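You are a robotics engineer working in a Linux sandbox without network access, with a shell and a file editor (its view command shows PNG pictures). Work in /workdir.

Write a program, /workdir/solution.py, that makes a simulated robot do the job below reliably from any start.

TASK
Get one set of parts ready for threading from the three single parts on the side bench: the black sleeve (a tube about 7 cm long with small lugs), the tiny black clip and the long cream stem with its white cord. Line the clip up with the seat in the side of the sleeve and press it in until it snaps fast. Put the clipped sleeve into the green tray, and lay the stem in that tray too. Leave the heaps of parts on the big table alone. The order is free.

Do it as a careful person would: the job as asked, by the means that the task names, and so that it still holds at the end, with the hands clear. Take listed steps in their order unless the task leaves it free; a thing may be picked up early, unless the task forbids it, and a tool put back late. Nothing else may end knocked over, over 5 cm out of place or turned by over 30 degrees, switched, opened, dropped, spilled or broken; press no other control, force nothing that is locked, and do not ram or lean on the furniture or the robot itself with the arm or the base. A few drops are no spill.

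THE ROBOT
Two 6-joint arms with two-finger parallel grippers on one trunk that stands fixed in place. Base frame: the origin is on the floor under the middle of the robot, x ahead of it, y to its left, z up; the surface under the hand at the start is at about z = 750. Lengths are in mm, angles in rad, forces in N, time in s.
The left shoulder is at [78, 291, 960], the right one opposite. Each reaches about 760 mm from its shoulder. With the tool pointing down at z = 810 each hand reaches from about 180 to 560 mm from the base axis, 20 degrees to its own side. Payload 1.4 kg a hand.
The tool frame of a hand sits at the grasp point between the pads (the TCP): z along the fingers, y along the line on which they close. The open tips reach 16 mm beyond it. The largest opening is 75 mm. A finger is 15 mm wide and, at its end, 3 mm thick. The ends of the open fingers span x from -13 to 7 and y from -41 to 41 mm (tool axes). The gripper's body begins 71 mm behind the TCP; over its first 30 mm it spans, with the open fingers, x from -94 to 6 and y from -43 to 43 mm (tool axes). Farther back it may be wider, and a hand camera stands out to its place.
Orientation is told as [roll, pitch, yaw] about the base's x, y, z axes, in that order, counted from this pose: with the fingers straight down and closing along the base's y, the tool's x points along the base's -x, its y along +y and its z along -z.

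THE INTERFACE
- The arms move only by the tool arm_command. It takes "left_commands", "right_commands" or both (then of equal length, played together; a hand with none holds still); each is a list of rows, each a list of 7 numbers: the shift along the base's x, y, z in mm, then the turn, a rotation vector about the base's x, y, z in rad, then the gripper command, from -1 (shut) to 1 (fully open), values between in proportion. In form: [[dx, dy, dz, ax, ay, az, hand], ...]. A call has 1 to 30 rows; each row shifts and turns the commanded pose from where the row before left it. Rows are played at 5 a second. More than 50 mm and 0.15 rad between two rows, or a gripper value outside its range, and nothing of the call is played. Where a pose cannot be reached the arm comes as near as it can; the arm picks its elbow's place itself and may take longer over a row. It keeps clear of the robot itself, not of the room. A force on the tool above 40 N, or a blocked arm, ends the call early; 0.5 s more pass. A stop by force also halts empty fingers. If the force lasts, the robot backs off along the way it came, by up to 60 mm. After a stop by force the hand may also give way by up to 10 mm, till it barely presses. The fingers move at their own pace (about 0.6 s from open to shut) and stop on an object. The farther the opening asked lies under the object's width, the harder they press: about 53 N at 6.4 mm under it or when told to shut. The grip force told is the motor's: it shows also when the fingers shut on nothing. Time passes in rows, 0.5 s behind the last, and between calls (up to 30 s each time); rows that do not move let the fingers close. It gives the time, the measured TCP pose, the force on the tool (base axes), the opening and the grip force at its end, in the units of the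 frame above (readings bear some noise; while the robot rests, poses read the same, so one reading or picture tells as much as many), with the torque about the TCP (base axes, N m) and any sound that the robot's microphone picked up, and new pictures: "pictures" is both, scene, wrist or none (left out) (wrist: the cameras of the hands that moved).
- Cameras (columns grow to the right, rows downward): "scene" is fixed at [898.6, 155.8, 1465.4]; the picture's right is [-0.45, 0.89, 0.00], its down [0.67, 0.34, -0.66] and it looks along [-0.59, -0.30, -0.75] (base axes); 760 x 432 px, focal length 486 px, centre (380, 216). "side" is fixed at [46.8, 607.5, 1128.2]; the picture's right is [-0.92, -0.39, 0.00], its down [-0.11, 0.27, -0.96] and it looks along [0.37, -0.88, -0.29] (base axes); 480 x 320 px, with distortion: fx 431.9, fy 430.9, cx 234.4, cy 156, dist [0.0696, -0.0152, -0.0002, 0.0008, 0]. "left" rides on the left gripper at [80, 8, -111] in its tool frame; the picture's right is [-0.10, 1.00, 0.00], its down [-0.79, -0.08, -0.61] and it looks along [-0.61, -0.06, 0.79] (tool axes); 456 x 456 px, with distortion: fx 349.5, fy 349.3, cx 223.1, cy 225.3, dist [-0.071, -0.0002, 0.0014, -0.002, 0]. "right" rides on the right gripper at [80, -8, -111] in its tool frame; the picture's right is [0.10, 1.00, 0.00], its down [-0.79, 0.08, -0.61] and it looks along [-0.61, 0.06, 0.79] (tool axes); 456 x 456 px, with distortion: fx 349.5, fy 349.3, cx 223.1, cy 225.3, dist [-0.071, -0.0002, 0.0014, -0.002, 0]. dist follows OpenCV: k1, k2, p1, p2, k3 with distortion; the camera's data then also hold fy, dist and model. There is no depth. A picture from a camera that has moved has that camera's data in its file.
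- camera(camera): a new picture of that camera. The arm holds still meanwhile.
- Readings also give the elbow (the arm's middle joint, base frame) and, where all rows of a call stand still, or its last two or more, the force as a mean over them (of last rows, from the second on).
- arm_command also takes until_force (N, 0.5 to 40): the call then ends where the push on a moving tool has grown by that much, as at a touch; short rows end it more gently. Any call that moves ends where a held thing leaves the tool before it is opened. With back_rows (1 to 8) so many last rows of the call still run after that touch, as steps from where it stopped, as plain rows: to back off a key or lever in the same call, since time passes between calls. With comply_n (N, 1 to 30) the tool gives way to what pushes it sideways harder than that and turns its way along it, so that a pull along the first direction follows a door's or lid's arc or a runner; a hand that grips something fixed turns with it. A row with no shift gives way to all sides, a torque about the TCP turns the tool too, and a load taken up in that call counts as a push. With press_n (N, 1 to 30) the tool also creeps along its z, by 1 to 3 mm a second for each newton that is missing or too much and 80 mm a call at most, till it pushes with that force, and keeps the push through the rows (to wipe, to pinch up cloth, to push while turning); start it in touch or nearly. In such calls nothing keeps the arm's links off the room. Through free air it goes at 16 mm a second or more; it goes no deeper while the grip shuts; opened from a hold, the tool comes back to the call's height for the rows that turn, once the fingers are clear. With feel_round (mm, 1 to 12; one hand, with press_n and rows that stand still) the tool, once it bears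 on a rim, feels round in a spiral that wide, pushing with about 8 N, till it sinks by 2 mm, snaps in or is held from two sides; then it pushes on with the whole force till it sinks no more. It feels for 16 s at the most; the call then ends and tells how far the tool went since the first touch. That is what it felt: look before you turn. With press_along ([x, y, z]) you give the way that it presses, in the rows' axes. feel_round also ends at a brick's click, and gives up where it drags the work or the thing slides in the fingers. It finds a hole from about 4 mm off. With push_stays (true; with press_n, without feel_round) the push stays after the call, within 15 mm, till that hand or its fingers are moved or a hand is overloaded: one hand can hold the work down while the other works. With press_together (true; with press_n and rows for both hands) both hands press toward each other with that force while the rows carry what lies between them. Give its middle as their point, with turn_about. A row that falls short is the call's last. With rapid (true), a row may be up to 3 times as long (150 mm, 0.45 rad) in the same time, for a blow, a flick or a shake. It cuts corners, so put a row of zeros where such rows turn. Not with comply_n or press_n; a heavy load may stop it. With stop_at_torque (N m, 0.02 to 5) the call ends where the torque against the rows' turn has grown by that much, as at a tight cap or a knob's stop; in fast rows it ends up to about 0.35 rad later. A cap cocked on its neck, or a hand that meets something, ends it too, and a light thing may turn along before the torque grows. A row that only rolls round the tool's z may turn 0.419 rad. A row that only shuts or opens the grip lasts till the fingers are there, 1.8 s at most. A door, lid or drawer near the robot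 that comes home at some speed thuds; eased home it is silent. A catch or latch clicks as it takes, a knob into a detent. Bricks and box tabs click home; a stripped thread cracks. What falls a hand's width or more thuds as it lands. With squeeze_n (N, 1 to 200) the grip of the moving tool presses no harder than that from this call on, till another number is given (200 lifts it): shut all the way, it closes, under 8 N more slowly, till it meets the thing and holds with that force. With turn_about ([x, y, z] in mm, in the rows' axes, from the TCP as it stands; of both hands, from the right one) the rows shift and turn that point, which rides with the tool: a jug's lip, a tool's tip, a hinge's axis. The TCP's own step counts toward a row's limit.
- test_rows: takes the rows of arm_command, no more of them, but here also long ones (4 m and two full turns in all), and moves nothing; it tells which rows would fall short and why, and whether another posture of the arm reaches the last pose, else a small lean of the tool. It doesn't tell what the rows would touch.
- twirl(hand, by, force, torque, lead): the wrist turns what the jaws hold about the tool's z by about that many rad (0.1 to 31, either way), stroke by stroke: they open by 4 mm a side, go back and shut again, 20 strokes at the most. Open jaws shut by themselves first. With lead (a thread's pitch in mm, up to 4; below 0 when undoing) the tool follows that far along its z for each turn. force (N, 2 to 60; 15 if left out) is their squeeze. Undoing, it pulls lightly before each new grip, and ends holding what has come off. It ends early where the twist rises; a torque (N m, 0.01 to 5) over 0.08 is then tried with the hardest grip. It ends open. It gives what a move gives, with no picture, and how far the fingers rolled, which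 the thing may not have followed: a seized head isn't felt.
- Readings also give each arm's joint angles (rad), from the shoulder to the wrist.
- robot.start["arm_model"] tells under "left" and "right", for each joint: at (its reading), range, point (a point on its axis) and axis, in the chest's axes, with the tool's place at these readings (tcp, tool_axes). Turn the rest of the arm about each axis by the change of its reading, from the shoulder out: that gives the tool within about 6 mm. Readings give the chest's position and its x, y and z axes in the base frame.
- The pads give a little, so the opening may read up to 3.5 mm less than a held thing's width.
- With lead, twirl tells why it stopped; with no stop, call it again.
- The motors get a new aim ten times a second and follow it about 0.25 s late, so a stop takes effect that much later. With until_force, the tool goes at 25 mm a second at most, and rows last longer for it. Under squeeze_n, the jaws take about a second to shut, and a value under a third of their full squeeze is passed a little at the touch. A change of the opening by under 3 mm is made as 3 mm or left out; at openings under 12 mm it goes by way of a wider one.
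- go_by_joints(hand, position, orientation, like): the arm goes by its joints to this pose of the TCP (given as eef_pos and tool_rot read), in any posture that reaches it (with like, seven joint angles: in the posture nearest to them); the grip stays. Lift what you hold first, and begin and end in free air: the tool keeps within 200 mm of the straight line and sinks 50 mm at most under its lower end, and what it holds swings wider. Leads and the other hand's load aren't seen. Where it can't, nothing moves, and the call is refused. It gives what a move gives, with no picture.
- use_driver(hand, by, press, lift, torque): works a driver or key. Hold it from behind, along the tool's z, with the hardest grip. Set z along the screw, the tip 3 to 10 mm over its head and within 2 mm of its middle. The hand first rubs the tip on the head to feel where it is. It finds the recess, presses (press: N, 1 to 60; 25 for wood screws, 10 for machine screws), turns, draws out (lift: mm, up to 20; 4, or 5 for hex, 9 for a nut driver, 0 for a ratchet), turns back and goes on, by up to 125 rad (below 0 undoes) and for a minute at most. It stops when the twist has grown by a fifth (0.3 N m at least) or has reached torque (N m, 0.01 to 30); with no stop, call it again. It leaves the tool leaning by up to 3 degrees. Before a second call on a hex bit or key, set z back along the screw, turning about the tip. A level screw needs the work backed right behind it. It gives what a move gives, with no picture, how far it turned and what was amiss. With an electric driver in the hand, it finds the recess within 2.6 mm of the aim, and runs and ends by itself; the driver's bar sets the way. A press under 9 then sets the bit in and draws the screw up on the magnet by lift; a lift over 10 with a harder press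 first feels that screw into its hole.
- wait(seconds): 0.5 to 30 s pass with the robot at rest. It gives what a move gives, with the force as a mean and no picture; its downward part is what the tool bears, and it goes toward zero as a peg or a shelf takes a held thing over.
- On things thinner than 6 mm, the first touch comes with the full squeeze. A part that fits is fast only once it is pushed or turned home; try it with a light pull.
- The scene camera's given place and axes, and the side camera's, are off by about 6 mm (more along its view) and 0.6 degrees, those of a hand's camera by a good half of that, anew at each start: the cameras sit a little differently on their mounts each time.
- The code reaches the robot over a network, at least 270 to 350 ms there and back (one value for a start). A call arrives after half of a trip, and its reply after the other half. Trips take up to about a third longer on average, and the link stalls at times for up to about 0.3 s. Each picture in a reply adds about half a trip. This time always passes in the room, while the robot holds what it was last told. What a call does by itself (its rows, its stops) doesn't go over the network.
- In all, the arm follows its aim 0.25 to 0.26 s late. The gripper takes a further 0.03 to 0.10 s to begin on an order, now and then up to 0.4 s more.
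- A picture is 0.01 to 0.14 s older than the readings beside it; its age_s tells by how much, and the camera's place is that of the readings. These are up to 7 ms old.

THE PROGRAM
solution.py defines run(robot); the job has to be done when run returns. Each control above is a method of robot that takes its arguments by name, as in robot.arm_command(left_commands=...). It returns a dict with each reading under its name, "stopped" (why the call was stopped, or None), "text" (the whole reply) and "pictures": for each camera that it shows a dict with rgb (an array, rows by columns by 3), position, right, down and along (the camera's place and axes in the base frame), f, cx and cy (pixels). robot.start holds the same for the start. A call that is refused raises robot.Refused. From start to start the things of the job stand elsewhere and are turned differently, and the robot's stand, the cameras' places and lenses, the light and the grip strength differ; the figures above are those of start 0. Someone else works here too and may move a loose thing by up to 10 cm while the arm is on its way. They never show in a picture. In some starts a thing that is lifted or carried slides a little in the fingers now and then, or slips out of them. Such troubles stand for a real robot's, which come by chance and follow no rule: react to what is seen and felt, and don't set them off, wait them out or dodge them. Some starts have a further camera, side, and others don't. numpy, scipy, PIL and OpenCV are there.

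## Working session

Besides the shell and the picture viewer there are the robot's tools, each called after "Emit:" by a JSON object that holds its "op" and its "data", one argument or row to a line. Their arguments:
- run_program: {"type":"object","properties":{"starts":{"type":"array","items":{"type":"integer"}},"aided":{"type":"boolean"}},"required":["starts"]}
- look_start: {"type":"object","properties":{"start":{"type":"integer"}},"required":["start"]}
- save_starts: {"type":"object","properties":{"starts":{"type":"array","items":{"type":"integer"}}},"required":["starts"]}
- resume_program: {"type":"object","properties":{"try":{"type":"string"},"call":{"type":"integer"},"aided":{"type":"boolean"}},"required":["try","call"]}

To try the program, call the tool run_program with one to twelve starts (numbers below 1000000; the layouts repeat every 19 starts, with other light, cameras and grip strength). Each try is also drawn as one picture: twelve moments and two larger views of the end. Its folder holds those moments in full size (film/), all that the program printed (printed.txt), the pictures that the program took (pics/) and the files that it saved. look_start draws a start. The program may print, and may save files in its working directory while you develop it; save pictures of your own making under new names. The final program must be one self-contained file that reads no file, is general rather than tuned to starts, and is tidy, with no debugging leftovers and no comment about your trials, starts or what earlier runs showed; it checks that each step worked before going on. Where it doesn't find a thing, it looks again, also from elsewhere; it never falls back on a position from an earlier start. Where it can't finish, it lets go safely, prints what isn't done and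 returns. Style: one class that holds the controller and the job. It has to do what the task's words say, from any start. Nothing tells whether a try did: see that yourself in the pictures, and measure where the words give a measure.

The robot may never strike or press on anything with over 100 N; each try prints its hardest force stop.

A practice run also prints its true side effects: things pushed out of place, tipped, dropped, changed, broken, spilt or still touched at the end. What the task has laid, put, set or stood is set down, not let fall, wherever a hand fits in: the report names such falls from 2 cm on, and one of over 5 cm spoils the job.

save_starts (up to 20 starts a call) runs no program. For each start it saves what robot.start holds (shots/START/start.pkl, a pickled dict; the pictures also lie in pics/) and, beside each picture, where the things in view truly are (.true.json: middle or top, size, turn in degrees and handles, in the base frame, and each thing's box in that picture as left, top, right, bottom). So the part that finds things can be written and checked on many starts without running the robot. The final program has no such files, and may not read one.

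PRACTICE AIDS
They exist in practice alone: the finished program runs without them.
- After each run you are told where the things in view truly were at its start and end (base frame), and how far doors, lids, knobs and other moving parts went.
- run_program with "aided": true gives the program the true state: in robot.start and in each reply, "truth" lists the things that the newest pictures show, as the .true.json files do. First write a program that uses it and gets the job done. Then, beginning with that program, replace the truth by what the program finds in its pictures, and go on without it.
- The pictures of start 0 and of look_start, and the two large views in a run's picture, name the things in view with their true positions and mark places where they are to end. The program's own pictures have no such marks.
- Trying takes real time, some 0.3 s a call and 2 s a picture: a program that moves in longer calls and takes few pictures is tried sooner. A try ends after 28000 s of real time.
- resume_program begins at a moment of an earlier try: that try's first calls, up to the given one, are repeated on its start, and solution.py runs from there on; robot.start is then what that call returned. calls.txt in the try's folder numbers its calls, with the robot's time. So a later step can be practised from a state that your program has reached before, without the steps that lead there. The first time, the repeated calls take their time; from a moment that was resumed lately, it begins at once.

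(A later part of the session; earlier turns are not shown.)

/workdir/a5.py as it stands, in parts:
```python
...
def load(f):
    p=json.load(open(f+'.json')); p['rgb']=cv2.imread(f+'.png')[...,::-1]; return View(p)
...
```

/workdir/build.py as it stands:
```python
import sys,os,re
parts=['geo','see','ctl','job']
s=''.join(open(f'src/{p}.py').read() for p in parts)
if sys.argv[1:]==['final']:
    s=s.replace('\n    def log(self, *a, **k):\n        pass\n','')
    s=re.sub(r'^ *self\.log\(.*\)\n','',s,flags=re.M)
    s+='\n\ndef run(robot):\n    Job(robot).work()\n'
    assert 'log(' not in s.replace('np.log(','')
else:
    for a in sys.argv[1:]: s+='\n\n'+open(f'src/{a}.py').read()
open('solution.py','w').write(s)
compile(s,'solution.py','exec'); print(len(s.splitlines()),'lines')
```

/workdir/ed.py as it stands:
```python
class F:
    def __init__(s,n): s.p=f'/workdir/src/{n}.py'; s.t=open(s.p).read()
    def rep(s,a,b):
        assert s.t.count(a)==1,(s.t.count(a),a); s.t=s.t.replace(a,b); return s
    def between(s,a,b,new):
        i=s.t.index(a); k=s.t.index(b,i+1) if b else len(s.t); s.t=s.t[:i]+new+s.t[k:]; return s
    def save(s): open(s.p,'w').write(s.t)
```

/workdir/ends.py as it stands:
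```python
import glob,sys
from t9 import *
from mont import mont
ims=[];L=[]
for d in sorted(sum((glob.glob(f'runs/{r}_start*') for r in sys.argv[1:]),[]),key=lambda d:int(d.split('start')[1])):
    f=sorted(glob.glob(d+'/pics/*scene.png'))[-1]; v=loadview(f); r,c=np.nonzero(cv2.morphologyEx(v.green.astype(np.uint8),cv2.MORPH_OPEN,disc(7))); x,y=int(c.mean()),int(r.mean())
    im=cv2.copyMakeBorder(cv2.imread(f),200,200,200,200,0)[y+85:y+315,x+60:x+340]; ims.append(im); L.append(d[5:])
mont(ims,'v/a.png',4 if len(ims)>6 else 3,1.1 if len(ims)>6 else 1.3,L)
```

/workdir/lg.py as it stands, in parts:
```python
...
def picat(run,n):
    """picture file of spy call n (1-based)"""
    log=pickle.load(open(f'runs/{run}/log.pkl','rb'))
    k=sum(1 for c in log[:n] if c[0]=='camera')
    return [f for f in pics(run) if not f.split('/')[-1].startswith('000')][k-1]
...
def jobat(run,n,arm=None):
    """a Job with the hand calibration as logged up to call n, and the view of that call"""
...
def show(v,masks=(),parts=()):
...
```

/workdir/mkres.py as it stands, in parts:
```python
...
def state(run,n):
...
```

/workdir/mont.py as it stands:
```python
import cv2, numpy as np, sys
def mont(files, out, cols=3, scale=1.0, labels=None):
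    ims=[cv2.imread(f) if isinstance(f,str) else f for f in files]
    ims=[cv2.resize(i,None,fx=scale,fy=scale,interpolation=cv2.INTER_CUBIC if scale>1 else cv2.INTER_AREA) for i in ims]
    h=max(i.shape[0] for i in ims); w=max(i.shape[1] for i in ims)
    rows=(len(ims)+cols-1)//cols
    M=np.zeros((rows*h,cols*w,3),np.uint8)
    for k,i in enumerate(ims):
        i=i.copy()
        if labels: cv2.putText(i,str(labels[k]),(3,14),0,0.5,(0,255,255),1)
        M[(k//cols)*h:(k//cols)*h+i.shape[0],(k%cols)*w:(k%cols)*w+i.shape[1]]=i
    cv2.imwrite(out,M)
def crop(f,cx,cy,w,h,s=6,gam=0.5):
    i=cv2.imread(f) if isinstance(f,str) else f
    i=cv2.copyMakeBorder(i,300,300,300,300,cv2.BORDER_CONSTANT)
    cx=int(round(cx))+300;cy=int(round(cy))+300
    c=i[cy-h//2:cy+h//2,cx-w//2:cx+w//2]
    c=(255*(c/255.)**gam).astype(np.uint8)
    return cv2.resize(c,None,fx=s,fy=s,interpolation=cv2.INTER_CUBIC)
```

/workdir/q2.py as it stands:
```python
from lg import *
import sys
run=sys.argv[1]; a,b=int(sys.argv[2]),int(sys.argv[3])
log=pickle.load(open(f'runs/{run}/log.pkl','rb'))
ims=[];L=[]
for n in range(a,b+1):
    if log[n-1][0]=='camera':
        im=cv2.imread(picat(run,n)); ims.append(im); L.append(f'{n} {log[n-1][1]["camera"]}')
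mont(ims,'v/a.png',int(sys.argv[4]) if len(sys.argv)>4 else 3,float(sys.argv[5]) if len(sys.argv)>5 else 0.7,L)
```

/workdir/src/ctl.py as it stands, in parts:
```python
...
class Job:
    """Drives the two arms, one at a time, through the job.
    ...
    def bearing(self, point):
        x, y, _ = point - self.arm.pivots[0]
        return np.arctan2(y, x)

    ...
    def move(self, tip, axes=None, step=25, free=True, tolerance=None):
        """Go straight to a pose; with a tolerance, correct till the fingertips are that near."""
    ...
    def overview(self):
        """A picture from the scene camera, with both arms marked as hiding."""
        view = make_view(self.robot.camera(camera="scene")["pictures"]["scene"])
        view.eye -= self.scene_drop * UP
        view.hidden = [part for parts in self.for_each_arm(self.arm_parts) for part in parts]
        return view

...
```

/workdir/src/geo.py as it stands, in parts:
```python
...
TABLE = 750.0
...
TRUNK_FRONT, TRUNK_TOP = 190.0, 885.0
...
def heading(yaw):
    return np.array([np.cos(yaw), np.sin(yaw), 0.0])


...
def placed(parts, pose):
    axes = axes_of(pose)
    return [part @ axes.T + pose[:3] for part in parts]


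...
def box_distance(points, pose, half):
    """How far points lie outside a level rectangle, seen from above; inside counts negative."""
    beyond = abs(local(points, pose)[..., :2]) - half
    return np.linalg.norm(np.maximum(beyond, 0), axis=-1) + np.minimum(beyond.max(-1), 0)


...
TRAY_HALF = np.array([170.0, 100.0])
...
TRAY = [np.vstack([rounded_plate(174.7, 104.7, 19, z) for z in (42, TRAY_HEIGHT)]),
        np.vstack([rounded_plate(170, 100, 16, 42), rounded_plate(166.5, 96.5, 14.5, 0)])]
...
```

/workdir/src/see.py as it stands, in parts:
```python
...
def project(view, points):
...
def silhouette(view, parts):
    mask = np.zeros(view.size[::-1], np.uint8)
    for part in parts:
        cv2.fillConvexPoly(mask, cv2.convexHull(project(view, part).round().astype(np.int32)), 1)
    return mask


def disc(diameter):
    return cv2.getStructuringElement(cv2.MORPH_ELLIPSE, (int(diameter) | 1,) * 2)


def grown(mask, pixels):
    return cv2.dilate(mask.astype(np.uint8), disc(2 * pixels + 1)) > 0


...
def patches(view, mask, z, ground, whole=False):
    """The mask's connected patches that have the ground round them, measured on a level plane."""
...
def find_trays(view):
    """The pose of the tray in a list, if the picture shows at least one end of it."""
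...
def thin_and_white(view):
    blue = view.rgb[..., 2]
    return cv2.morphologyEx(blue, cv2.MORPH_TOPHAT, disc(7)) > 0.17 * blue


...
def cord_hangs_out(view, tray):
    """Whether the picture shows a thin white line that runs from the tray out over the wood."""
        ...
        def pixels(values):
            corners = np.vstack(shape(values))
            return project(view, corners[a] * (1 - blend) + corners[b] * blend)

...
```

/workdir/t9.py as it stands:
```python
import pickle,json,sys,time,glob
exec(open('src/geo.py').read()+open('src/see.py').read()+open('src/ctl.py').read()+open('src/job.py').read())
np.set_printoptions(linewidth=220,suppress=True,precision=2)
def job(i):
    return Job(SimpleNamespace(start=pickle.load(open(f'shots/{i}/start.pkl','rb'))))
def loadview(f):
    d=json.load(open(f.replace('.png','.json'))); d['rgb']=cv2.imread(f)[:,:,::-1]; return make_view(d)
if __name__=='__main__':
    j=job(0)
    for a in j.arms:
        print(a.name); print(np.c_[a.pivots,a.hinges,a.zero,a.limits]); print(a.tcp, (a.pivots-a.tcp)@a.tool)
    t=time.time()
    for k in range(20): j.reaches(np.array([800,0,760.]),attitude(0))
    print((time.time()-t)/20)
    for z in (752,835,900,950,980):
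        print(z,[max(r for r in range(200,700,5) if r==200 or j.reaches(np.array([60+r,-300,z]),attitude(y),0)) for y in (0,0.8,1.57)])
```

```bash
cd /workdir; cp -r src old/src_056; python3 ends.py 056; grep -v "track\|seat\|pick\|push" runs/056_start157/more.txt | cut -c1-200 | tail -n 42; echo; grep -v "track\|seat\|pick\|push" runs/056_start158/more.txt | cut -c1-200 | sed -n 1,60p; echo;  grep -v "track\|seat\|pick\|push" runs/056_start150/more.txt | cut -c1-200 | sed -n 12,26p
```

```text
[121] l recognise sleeve [397.  140.9 762.3] [ -0.4   0.  296.7] 1.99
[123] l recognise clip [285.2  68.5 752.5] [  0.    0.  173.8] 1.94
[127] l recognise clip [282.8  72.1 752.5] [  0.    0.  177.7] 1.84
[134] l table 754.54
[142] l clasp clip 6.3 [279.6  72.2 755.9]
[144] l in hand -5.80 5.90 1.19 6.3 | true [  10.9 -134.9   19. ] dy241 t0,0 S394,142
[147] l recognise sleeve [398.  141.7 762.8] [ -0.5   0.  297. ] 1.95
[148] l in hand -5.60 5.90 1.19 6.3 | true [  7. -23.  34.] dy179 t1,0 S394,142
[160] l after open | true [ 1.3  0.5 10. ] dy181 t0,0 S394,143
  [176] heard: snap
[178] l after press | true [1.3 0.5 9. ] dy181 t0,0 S394,143
[181] l search tray 0 [ 601.6 -181.7  750.2    0.     0.     1.6]
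[181] l left the sleeve is not in the tray
[182] l search sleeve 0 [387.6 137.2 758.4   0.    0.    2.1]
[190] r hand [[-0.72 -1.15 -0.13] [-0.34 -0.78  2.11] [-0.48 -0.68 -1.33]] [ 0.98  1.66 -4.96] [ 0.05 -0.01 -0.09] 0.93
[192] r recognise sleeve [401.5 151.6 760.1] [ -1.2   0.  294.4] 1.80
[192] SETBACK the sleeve is out of reach
[195] r search tray 0 [ 601.6 -181.7  750.     0.     0.     1.6]
[195] r left the sleeve is not in the tray
[196] r search sleeve 0 [387.5 137.2 758.4   0.    0.    2. ]
[198] r recognise sleeve [400.7 150.3 758.4] [ -1.6   0.  294.6] 1.75
[198] SETBACK the sleeve is out of reach
[201] r search tray 0 [ 601.6 -181.7  750.     0.     0.     1.6]
[201] r left the sleeve is not in the tray
[202] r search sleeve 0 [387.7 137.  758.4   0.    0.    2. ]
[206] l recognise sleeve [397.7 141.9 762. ] [ -1.3   0.  295.3] 2.00
[206] l sleeve plan [-26.4   0.   -6.    0.    0. ] [380.    0.  758.4   0.    0.    0. ]
[211] l recognise sleeve [397.8 142.8 762.4] [ -0.5   0.  295.5] 1.89
[216] l clasp sleeve 18.4 [387.5 166.4 754.3]
[230] l stowed sleeve False
[233] l search tray 0 [ 601.6 -181.7  750.     0.     0.     1.6]
[233] l left the sleeve is not in the tray
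[234] l search sleeve 0 [374.4  -6.8 758.4   0.    0.    3.1]
[236] r recognise sleeve [380.6   0.2 758.5] [ -0.8   0.  358.7] 2.02
[236] r sleeve plan [-26.4   0.   -6.    0.    0. ] [ 641.5 -207.9  760.9   -0.5    0.     1.6]
[240] r recognise sleeve [380.    1.3 759.1] [  0.1   0.  358.9] 1.98
[245] r clasp sleeve 18.2 [354.7   2.7 750.5]
[251] r walls [25.4 -1.3  0.   0.   0.  -0. ]
  [256] MOVED clip [664.0, -214.0, 776.0] [677.0, -213.0, 771.0]
[260] r stowed sleeve True
[263] r search tray 0 [ 603.6 -182.4  749.6    0.     0.     1.6]
[263] r left

[3] r search tray 0 [ 502.8 -186.9  759.8    0.     0.     1.6]
[3] r left the stem is not in the tray the clip is not fast in the sleeve the sleeve is not in the tray
[4] r search stem 0 [ 261.8 -100.5  753.5    0.     0.     0.1]
[10] r hand [[-3.61  1.61  2.45] [-4.61  2.4   0.63] [-3.18  0.2   3.11]] [-3.19  2.5   2.06] [-2.82 -2.06 -0.62] 0.93
[13] r tray [ 0.  98.5 24.   0.   3.1] [15.1  4.6  1.   0.   0.  -0. ] [  20. -100.    0.    0.    0.    0.]
[19] r clasp tray 2.8 [ 418.  -188.6  771.4]
[33] r search tray 0 [ 522.9 -283.1  747.7    0.     0.     1.7]
[33] r left the stem is not in the tray the tray is not back in its place the clip is not fast in the sleeve the sleeve is not in the tray
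[34] r search stem 0 [ 254.4 -100.7  753.5    0.     0.     0.1]
[41] r hand [[-0.06 -0.01  2.74] [-0.24 -0.04 -0.5 ] [ 0.96 -1.07  2.4 ]] [-3.29  2.08  3.61] [-0.15 -0.    0.37] 0.93
[43] r stem [278.3 -84.4 753.5   0.    0.    0.1]
[43] r stem plan [50.  0. -3.  0.  0.] [ 485.3 -193.9  756.     0.     0.     4.8]
[51] r clasp stem 5. [328.6 -80.6 751.2]
[59] r walls [14.7  5.3  0.   0.   0.   0. ]
[61] r cord out
[67] r walls [14.5  4.5  0.   0.   0.   0. ]
[69] r cord out
[75] r walls [17.  -4.2  0.   0.   0.   0. ]
[84] r stowed stem True
[87] r search tray 0 [ 519.7 -283.2  749.6    0.     0.     1.7]
[87] r left the tray is not back in its place the clip is not fast in the sleeve the sleeve is not in the tray
[94] r hand [[ 1.2   0.29  1.96] [ 0.04 -0.98  0.03] [ 0.46 -1.43  1.51]] [-2.76  1.35  4.78] [-0.11  0.04  0.29] 0.93
[97] r tray [ 0.  98.5 24.   0.   3.1] [17.   1.3 -0.   0.   0.   0. ] [-17.   96.3   0.    0.    0.   -0. ]
[102] r clasp tray 2.8 [ 437.8 -293.5  772.5]
[116] r search tray 0 [ 507.8 -190.3  749.3    0.     0.     1.6]
[116] r left the clip is not fast in the sleeve the sleeve is not in the tray
[117] r search sleeve 0 [237.4 -65.4 758.4   0.    0.    1.4]
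[118] r search clip 0 [260.6  58.4 752.5   0.    0.    2.8]
[125] l hand [[ 3.78  1.42 -0.25] [ 3.29  1.16  0.4 ] [ 2.78  1.88  1.1 ]] [0.94 3.48 0.42] [-5.75  0.11  0.59] 0.94
[127] l recognise clip [278.6  51.7 752.5] [  0.    0.  170.6] 1.66
  [132] right hand out of reach, approached as far as the arm can: row 2 (row 2: the arm would meet the robot's body; short by 17.0 mm and 0.0 rad)
[132] SETBACK the right arm fell short
[135] r search tray 0 [ 507.6 -190.3  749.8    0.     0.     1.6]
[135] r left the clip is not fast in the sleeve the sleeve is not in the tray
[138] l search sleeve 1 [252.5 -71.8 758.4   0.    0.    1.5]
[140] l search clip 0 [260.3  58.5 752.5   0.    0.    2.8]
[142] l recognise sleeve [247.4 -77.3 762.4] [-0.5  0.  80.4] 1.62
[144] l recognise clip [278.5  51.9 752.5] [  0.    0.  171.1] 1.63
[148] l recognise clip [281.1  55.8 752.5] [  0.    0.  177.3] 1.45
[155] l table 752.71
[163] l clasp clip 6.2 [280.3  54.  755.2]
[165] l in hand -4.40 6.80 2.40 6.2 | true [124.1  -3.6  18. ] dy96 t0,0 S257,-53
[168] l recognise sleeve [245.2 -77.3 762.9] [ 0.4  0.  80.5] 1.47
[169] l in hand -4.40 6.90 2.40 6.2 | true [-9.2 19.8 31. ] dy-1 t1,0 S257,-53
[184] l after open | true [ 2.   0.3 10. ] dy-2 t0,0 S257,-53
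  [197] heard: snap
[199] l after press | true [ 2.1 -0.7  9. ] dy-1 t0,0 S256,-53
[202] l search tray 0 [ 507.6 -190.2  750.     0.     0.     1.6]
[202] l left the sleeve is not in the tray
[206] l search sleeve 1 [252.2 -72.6 758.4   0.    0.    1.5]
[213] r hand [[ 0.05 -1.42 -2.31] [-1.43 -0.57 -1.91] [-0.35 -2.27 -2.09]] [-4.21  0.85  2.67] [ 0.18 -0.07 -0.53] 0.92
[215] r recognise sleeve [249.5 -44.  755.9] [-0.9  0.  80.7] 1.50
[215] r sleeve plan [-26.4   0.   -6.    0.    0. ] [ 552.9 -265.3  760.9    0.     0.     1.6]
[220] r recognise sleeve [249.  -44.9 756.8] [-1.   0.  80.4] 1.49
[226] r clasp sleeve 18.3 [246.2 -71.1 749.2]
[232] r walls [19.5  8.8  0.   0.   0.  -0. ]
[241] r stowed sleeve True
[244] r search tray 0 [ 510.7 -190.9  749.9    0.     0.     1.7]
[244] r left

[44] l clasp stem 4.8 [510.   63.7 755.8]
[52] l walls [-1.4 -5.6  0.   0.   0.   0. ]
[64] l stowed stem True
[67] l search tray 0 [529.3 251.6 749.6   0.    0.    0. ]
[67] l left the tray is not back in its place the clip is not fast in the sleeve the sleeve is not in the tray
[72] l tray [-168.5    0.    24.     0.     4.7] [-8.5  2.1  0.1  0.   0.   0. ] [  98.  -120.6    0.     0.     0.     0. ]
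[77] l clasp tray 2.8 [351.5 248.  773.6]
  [85] left hand out of reach, approached as far as the arm can: row 1 (row 1: the arm can't take that pose from this posture; short by 0.0 mm and 0.052 rad)
[85] SETBACK the left arm fell short
[90] l search tray 0 [633.9 127.4 746.6   0.    0.    0. ]
[90] l left the clip is not fast in the sleeve the sleeve is not in the tray
[91] l search sleeve 0 [325.1 -87.3 758.4   0.    0.   -2.8]
[92] l search clip 0 [ 387.  -111.1  752.5    0.     0.     1.1]
[99] r hand [[ 2.63 -1.64  0.12] [ 2.51 -2.65  1.03] [ 1.71 -1.7   0.15]] [ 0.5  -2.99  0.43] [-4.15  2.06  3.81] 0.93
[101] r recognise sleeve [322.4 -99.4 754. ] [ 0.3  0.  17.4] 2.00
```

View /workdir/v/a.png

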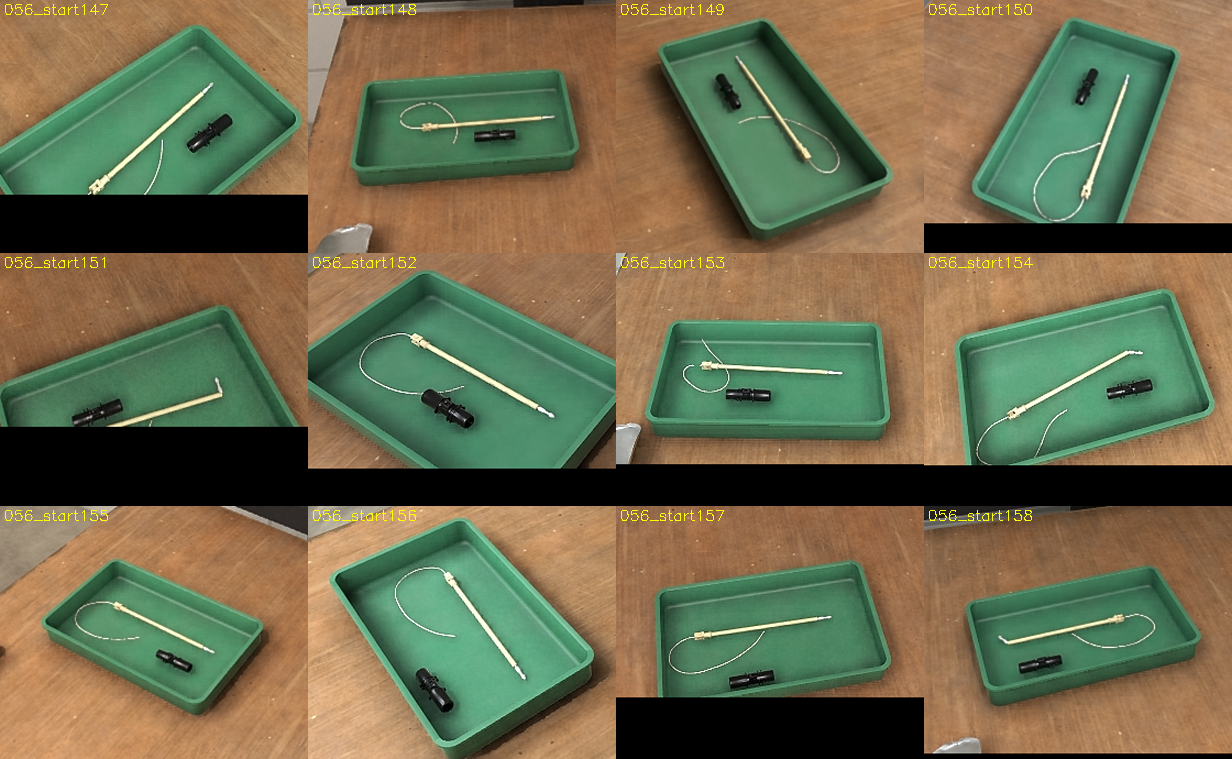

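```bash
cd /workdir && python3 - <<'E'
import pickle,numpy as np
np.set_printoptions(linewidth=200,suppress=True,precision=3)
L=pickle.load(open('runs/056_start150/log.pkl','rb'))
for n in range(77,90):
    k,kw,o=L[n-1]
    if k!='arm_command': continue
    r=np.array(next(iter(kw.values())))
    print(n,len(r),r.sum(0)[:6],r[-1,6],o['left_eef_pos'],o['left_tool_rot'],o['left_joint angles'],o['left_finger_gap'])
    if n in(84,85): print(r)
st=pickle.load(open('shots/150/start.pkl','rb')); print(st['arm_model']['left']['range'])
E
python3 q2.py 056_start158 55 84 3 0.6
```

```text
77 4 [0. 0. 0. 0. 0. 0.] -1.0 [353.5, 242.4, 782.4] [-0.054, -0.004, -1.51] [0.318, 0.476, 0.0, 2.087, 0.628, 1.546, -1.194] 2.8
78 4 [ 0.9   -0.5   22.4   -0.002 -0.001 -0.004] -1.0 [347.2, 243.6, 795.1] [-0.084, 0.002, -1.51] [0.316, 0.445, 0.0, 2.073, 0.702, 1.541, -1.194] 2.6
79 3 [ 7.2   -1.4   10.    -0.008 -0.032 -0.002] -1.0 [345.2, 242.8, 803.1] [-0.094, -0.005, -1.513] [0.316, 0.424, 0.0, 2.063, 0.74, 1.532, -1.199] 2.8
80 2 [ 9.2   -0.6    2.    -0.001 -0.041  0.001] -1.0 [352.4, 241.0, 805.6] [-0.064, -0.017, -1.514] [0.314, 0.415, 0.0, 2.059, 0.721, 1.532, -1.201] 2.8
81 16 [ 100.    -120.9     -0.5      0.022   -0.01     0.012] -1.0 [456.2, 121.7, 808.3] [-0.031, -0.003, -1.51] [0.501, 0.88, 0.0, 1.253, 1.035, 1.552, -1.009] 2.8
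82 2 [ -3.8    -1.6   -11.2     0.006   0.023   0.007] -1.0 [453.3, 120.2, 797.6] [-0.053, 0.012, -1.499] [0.506, 0.916, 0.0, 1.232, 1.044, 1.552, -0.993] 2.8
83 6 [  0.    0.  -20.5   0.    0.    0. ] -1.0 [459.4, 116.6, 783.6] [-0.033, 0.002, -1.5] [0.508, 0.944, 0.0, 1.237, 0.99, 1.553, -0.991] 2.8
84 1 [ 6.1   -3.6    6.5   -0.009 -0.021 -0.002] -1.0 [459.5, 116.1, 783.9] [-0.033, 0.0, -1.5] [0.508, 0.942, 0.0, 1.236, 0.99, 1.553, -0.991] 2.8
[[ 6.1   -3.6    6.5   -0.009 -0.021 -0.002 -1.   ]]
85 4 [0. 0. 0. 0. 0. 0.] 0.2 [458.5, 116.9, 783.6] [-0.037, 0.002, -1.499] [0.508, 0.944, 0.0, 1.237, 0.993, 1.552, -0.991] 44.8
[[0.  0.  0.  0.  0.  0.  0.2]
 [0.  0.  0.  0.  0.  0.  0.2]
 [0.  0.  0.  0.  0.  0.  0.2]
 [0.  0.  0.  0.  0.  0.  0.2]]
86 4 [0. 0. 0. 0. 0. 0.] 0.195 [458.8, 117.3, 783.8] [-0.037, 0.002, -1.499] [0.506, 0.944, 0.0, 1.237, 0.993, 1.552, -0.993] 44.8
87 3 [12.2   -1.6   49.9    0.004 -0.052 -0.001] 0.195 [480.4, 113.8, 830.4] [0.002, 0.01, -1.497] [0.501, 0.948, 0.0, 1.038, 1.159, 1.58, -0.997] 44.8
88 1 [ 0.   0.  13.8  0.   0.   0. ] 0.195 [480.4, 113.8, 841.8] [-0.002, 0.012, -1.498] [0.501, 0.944, 0.0, 1.0, 1.206, 1.58, -0.997] 44.8
89 14 [-265.5    188.     107.3     -0.02     0.066    1.519] 0.195 [220.7, 298.9, 960.4] [-0.021, 0.025, 0.014] [-0.014, -0.234, 0.0, 2.114, 1.286, 1.55, 0.0] 44.8
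[[-2.58309, 3.01942], [-1.53589, 2.05949], [0.0, 0.0], [0.03491, 3.05433], [-1.53589, 1.53589], [0.03491, 3.10669], [-2.05949, 2.05949]]
```

View /workdir/v/a.png

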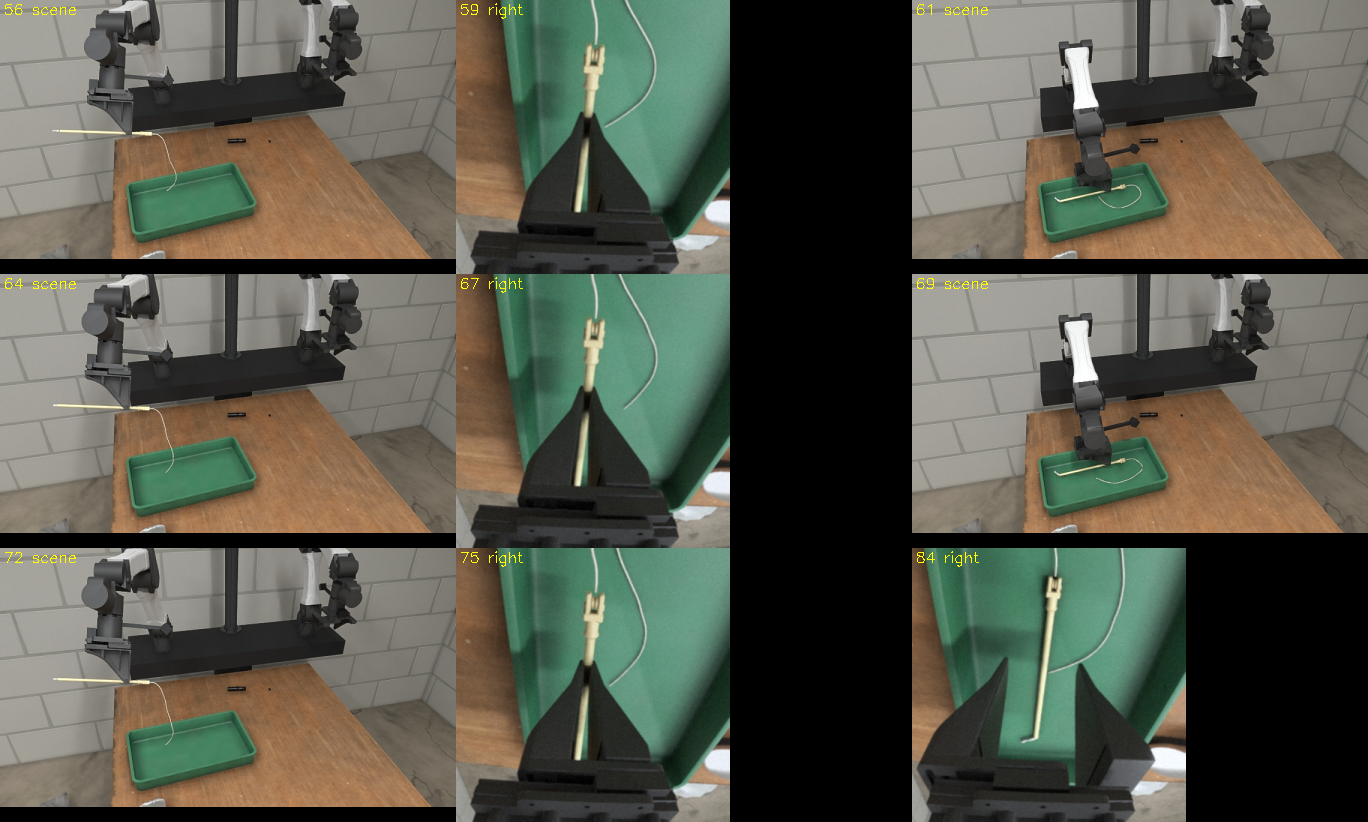

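```bash
cd /workdir; python3 - <<'E'
import pickle,glob,numpy as np,re
np.set_printoptions(linewidth=200,suppress=True,precision=3)
for f in sorted(glob.glob('runs/0[3-5]*/log.pkl')):
    L=pickle.load(open(f,'rb'))
    for n,(k,kw,o) in enumerate(L,1):
        if k=='arm_command' and 'out of reach' in o['text']:
            a=next(iter(kw)).split('_')[0]; r=np.array(kw[a+'_commands'])
            print(f[5:-8],n,len(r),r.sum(0)[:3],[l for l in o['text'].split('\n') if 'reach' in l or 'command' in l], o['stopped'])
            # next moves
            p=np.array(o[a+'_eef_pos'])
            for k2,kw2,o2 in L[n:n+2]:
                if k2=='arm_command' and a+'_commands' in kw2:
                    q=np.array(o2[a+'_eef_pos']); print('      next',np.array(kw2[a+'_commands']).sum(0)[:3],'went',q-p); p=q
E
python3 - <<'E'
import sys; sys.path.insert(0,'/workdir')
from lg import *
j,v=jobat('056_start158',61); tray=np.r_[522.9,-283.1,750,0,0,0]; tray=find_trays(v)[0]; print(tray)
dark = v.bright < np.percentile(v.bright, 75) - 0.9
mask = thin_and_white(v) & ~grown(silhouette(v, v.hidden + placed(TRAY, tray)) | dark, 3)
for p in patches(v, grown(mask, 1), TABLE, v.wood):
    d=box_distance(p.points, tray, TRAY_HALF)
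    if p.length>35 and d.max()<220: print(p.middle,p.length,p.width,d.min(),d.max(),p.pixels[1].mean(),p.pixels[0].mean())
cv2.imwrite('v/a.png',cv2.resize(show(v,[mask]),None,fx=1.6,fy=1.6))
E
```

```text
032_start7 25 15 [ 219.  -271.  -113.7] ['left hand out of reach, approached as far as the arm can: row 14 (row 14: joint 6 at its end (1 is at the shoulder); short by 18.0 mm and 0.087 rad)'] None
032_start9 58 3 [-15.1 -51.4   0.7] ['left hand out of reach, approached as far as the arm can: row 2 (row 2: joint 4 at its end (1 is at the shoulder); short by 5.0 mm and 0.0 rad)'] None
035_start1 177 5 [  0.    0.  -16.7] ["right hand out of reach, approached as far as the arm can: row 5 (row 5: the arm would meet the robot's body; short by 3.0 mm and 0.0 rad)"] None
      next [-3.1 -1.2 40.3] went [-6.3 -7.7 21.6]
      next [ 0.   0.  58.5] went [ 0.9  1.5 58.7]
035_start1 193 5 [  0.    0.  -16.6] ["right hand out of reach, approached as far as the arm can: row 5 (row 5: the arm would meet the robot's body; short by 4.0 mm and 0.0 rad)"] None
      next [ 0.6 -1.4 52.2] went [-4.1 -5.9 34.7]
      next [ 0.   0.  45.5] went [ 1.6  0.  46.2]
037_start17 116 4 [0. 0. 0.] ["left hand out of reach, approached as far as the arm can: row 1 (row 1: the arm can't take that pose from this posture; short by 0.0 mm and 0.07 rad)"] None
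      next [0. 0. 0.] went [0.1 0.  0. ]
      next [11.5 -3.3 47.4] went [20.9 -6.4 41.8]
041_start100 121 10 [-205.8 -277.1   -7.4] ["left hand out of reach, approached as far as the arm can: row 9 (row 9: the arm would meet the robot's body; short by 19.0 mm and 0.017 rad)"] None
      next [0. 0. 0.] went [ 0.  -0.2  0.1]
      next [-0.2 -0.3 43.9] went [-0.9  2.4 34.1]
041_start100 131 10 [-207.7 -267.8   -4.2] ["left hand out of reach, approached as far as the arm can: row 9 (row 9: the arm would meet the robot's body; short by 20.0 mm and 0.017 rad)"] None
      next [0. 0. 0.] went [-0.1 -0.2  0. ]
      next [ 3.4 -0.5 45.1] went [ 1.4  1.1 32.8]
041_start100 141 10 [-205.2 -269.7   -2.9] ["left hand out of reach, approached as far as the arm can: row 9 (row 9: the arm would meet the robot's body; short by 15.0 mm and 0.017 rad)"] None
      next [0. 0. 0.] went [0.1 0.  0. ]
      next [-1.2 -0.4 46.2] went [-0.8  2.1 33.9]
043_start112 180 3 [  0.7  -0.5 -13.1] ["left hand out of reach, approached as far as the arm can: row 3 (row 3: the arm would meet the robot's body; short by 5.0 mm and 0.0 rad)"] None
      next [-1.7  1.2 40.6] went [-4.3  7.7 24.9]
      next [ 0.   0.  45.5] went [ 0.8 -1.2 46.1]
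044_start131 84 4 [0. 0. 0.] ["left hand out of reach, approached as far as the arm can: row 1 (row 1: the arm can't take that pose from this posture; short by 0.0 mm and 0.052 rad)"] None
      next [0. 0. 0.] went [0. 0. 0.]
      next [11.7 -2.1 49.5] went [19.9 -3.7 45.7]
056_start150 85 4 [0. 0. 0.] ["left hand out of reach, approached as far as the arm can: row 1 (row 1: the arm can't take that pose from this posture; short by 0.0 mm and 0.052 rad)"] None
      next [0. 0. 0.] went [0.3 0.4 0.2]
      next [12.2 -1.6 49.9] went [21.6 -3.5 46.6]
056_start158 132 2 [-39.6   8.3  -0.9] ["right hand out of reach, approached as far as the arm can: row 2 (row 2: the arm would meet the robot's body; short by 17.0 mm and 0.0 rad)"] None
      next [-0.4  2.5 44.2] went [-0.9 -0.6 43.6]
      next [  -0.1 -226.5   65.4] went [  -0.1 -224.7   65.4]
[ 521.44 -283.11  756.28    0.      0.      1.66]
[ 670.12 -404.48  750.  ] 64.07424434372243 11.586401233514819 29.821307254820823 45.279410494324594 254.0772727272727 423.0681818181818
```

View /workdir/v/a.png

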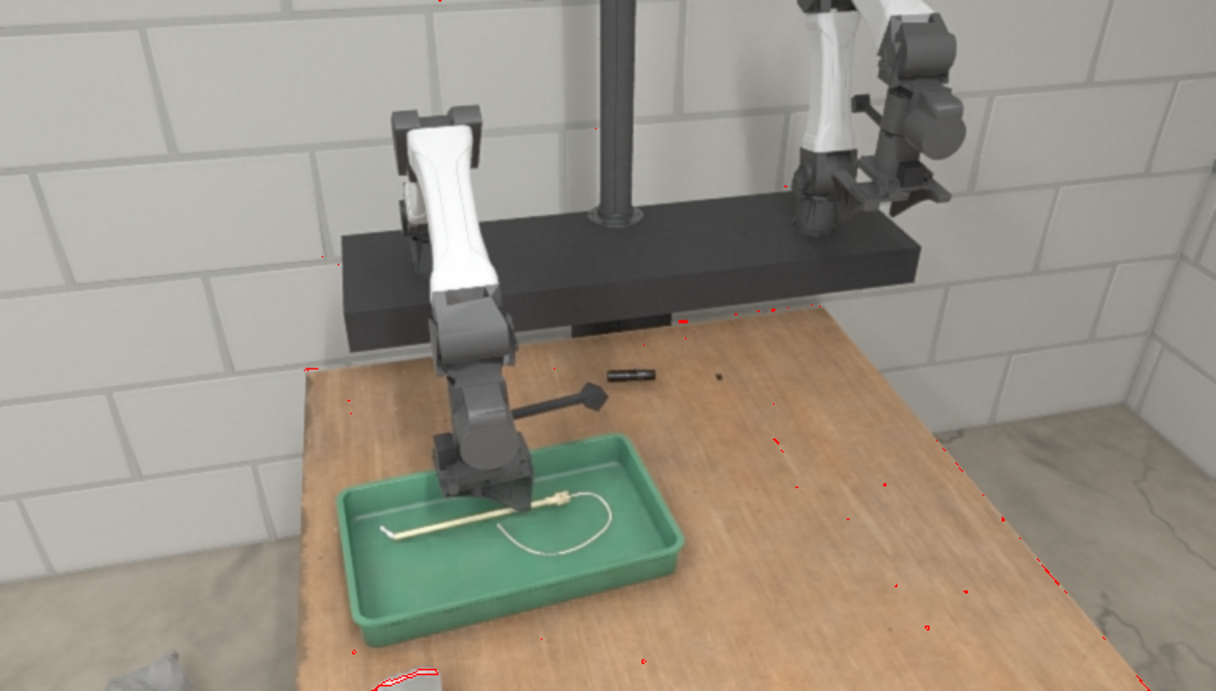

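```bash
cd /workdir && python3 - <<'E'
from ed import F
s=F('see')
s.rep('''    mask = thin_and_white(view) & ~grown(silhouette(view, view.hidden + placed(TRAY, tray)) | dark, 3)
''','''    bulky = cv2.morphologyEx(np.uint8(~view.wood), cv2.MORPH_OPEN, disc(9))
    mask = thin_and_white(view) & ~grown(silhouette(view, view.hidden + placed(TRAY, tray)) | dark | bulky, 3)
''')
s.save()
c=F('ctl')
c.rep('''            if self.state["stopped"] or "out of reach" in self.state["text"]:
''','''            if self.state["stopped"] or ("out of reach" in self.state["text"] and np.array(rows)[:, :6].any()):
''')
c.rep('''        for way in (None, axes[:, 1], axes[:, 0]):
            if way is not None:
                self.move(tip - way * np.copysign(40, way @ heading(self.bearing(tip))), axes)
''','''        roomy = heading(0) if tip[0] < TRUNK_FRONT + 110 else -heading(self.bearing(tip))
        for way in (None, axes[:, 1], axes[:, 0]):
            if way is not None:
                self.move(tip + way * np.copysign(40, way @ roomy), axes)
''')
c.save()
E
python3 build.py dev x6; head -20 t9.py; grep -l "cord out" runs/*/more.txt; grep -n "cord out" runs/*/more.txt | cut -c1-80
```

```text
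1517 lines
import pickle,json,sys,time,glob
exec(open('src/geo.py').read()+open('src/see.py').read()+open('src/ctl.py').read()+open('src/job.py').read())
np.set_printoptions(linewidth=220,suppress=True,precision=2)
def job(i):
    return Job(SimpleNamespace(start=pickle.load(open(f'shots/{i}/start.pkl','rb'))))
def loadview(f):
    d=json.load(open(f.replace('.png','.json'))); d['rgb']=cv2.imread(f)[:,:,::-1]; return make_view(d)
if __name__=='__main__':
    j=job(0)
    for a in j.arms:
        print(a.name); print(np.c_[a.pivots,a.hinges,a.zero,a.limits]); print(a.tcp, (a.pivots-a.tcp)@a.tool)
    t=time.time()
    for k in range(20): j.reaches(np.array([800,0,760.]),attitude(0))
    print((time.time()-t)/20)
    for z in (752,835,900,950,980):
        print(z,[max(r for r in range(200,700,5) if r==200 or j.reaches(np.array([60+r,-300,z]),attitude(y),0)) for y in (0,0.8,1.57)])
runs/042_start105/more.txt
runs/042_start108/more.txt
runs/044_start124/more.txt
runs/056_start153/more.txt
runs/056_start158/more.txt
runs/042_start105/more.txt:20:[66] r cord out
runs/042_start108/more.txt:43:[169] r cord out
runs/042_start108/more.txt:45:[177] r cord out
runs/044_start124/more.txt:15:[60] r cord out
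runs/044_start124/more.txt:17:[68] r cord out
runs/056_start153/more.txt:20:[69] r cord out
runs/056_start153/more.txt:22:[77] r cord out
runs/056_start158/more.txt:15:[61] r cord out
runs/056_start158/more.txt:17:[69] r cord out
```

```bash
cd /workdir && cat > t29.py <<'E'
from lg import *
ims=[];L=[]
for run,n in [('042_start105',66),('042_start108',169),('042_start108',177),('044_start124',60),('044_start124',68),('056_start153',69),('056_start153',77),('056_start158',61)]:
    j,v=jobat(run,n); t=find_trays(v)[0]; t[2]=TABLE; r=cord_hangs_out(v,t); print(run,n,r)
    c=project(v,t[:3])[0].astype(int); im=cv2.copyMakeBorder(cv2.imread(picat(run,n)),250,250,250,250,0)[c[1]+100:c[1]+400,c[0]+50:c[0]+450]; ims.append(im); L.append(f'{run} {n} {r}')
mont(ims,'v/a.png',4,0.9,L)
pos=0;tot=0
for i in list(range(19))+list(range(100,160)):
    st=pickle.load(open(f'shots/{i}/start.pkl','rb')); j=Job(SimpleNamespace(start=st,camera=lambda camera:st)); v=j.overview(); t=find_trays(v)
    if not t: continue
    t=t[0]; t[2]=TABLE; tot+=1; r=cord_hangs_out(v,t); pos+=r
print(pos,tot)
E
python3 t29.py; cd old/src_056 && mkdir -p /tmp/o && cd /workdir && sed 's#src/#old/src_056/#g' t9.py > /tmp/o/t9.py && cp lg.py mont.py t29.py /tmp/o/ && sed -i 's#v/a.png#/tmp/o/a.png#' /tmp/o/t29.py && python3 /tmp/o/t29.py | tail -1
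```

```text
042_start105 66 False
042_start108 169 True
042_start108 177 True
044_start124 60 False
044_start124 68 False
056_start153 69 False
056_start153 77 False
056_start158 61 False
68 79
73 79
```

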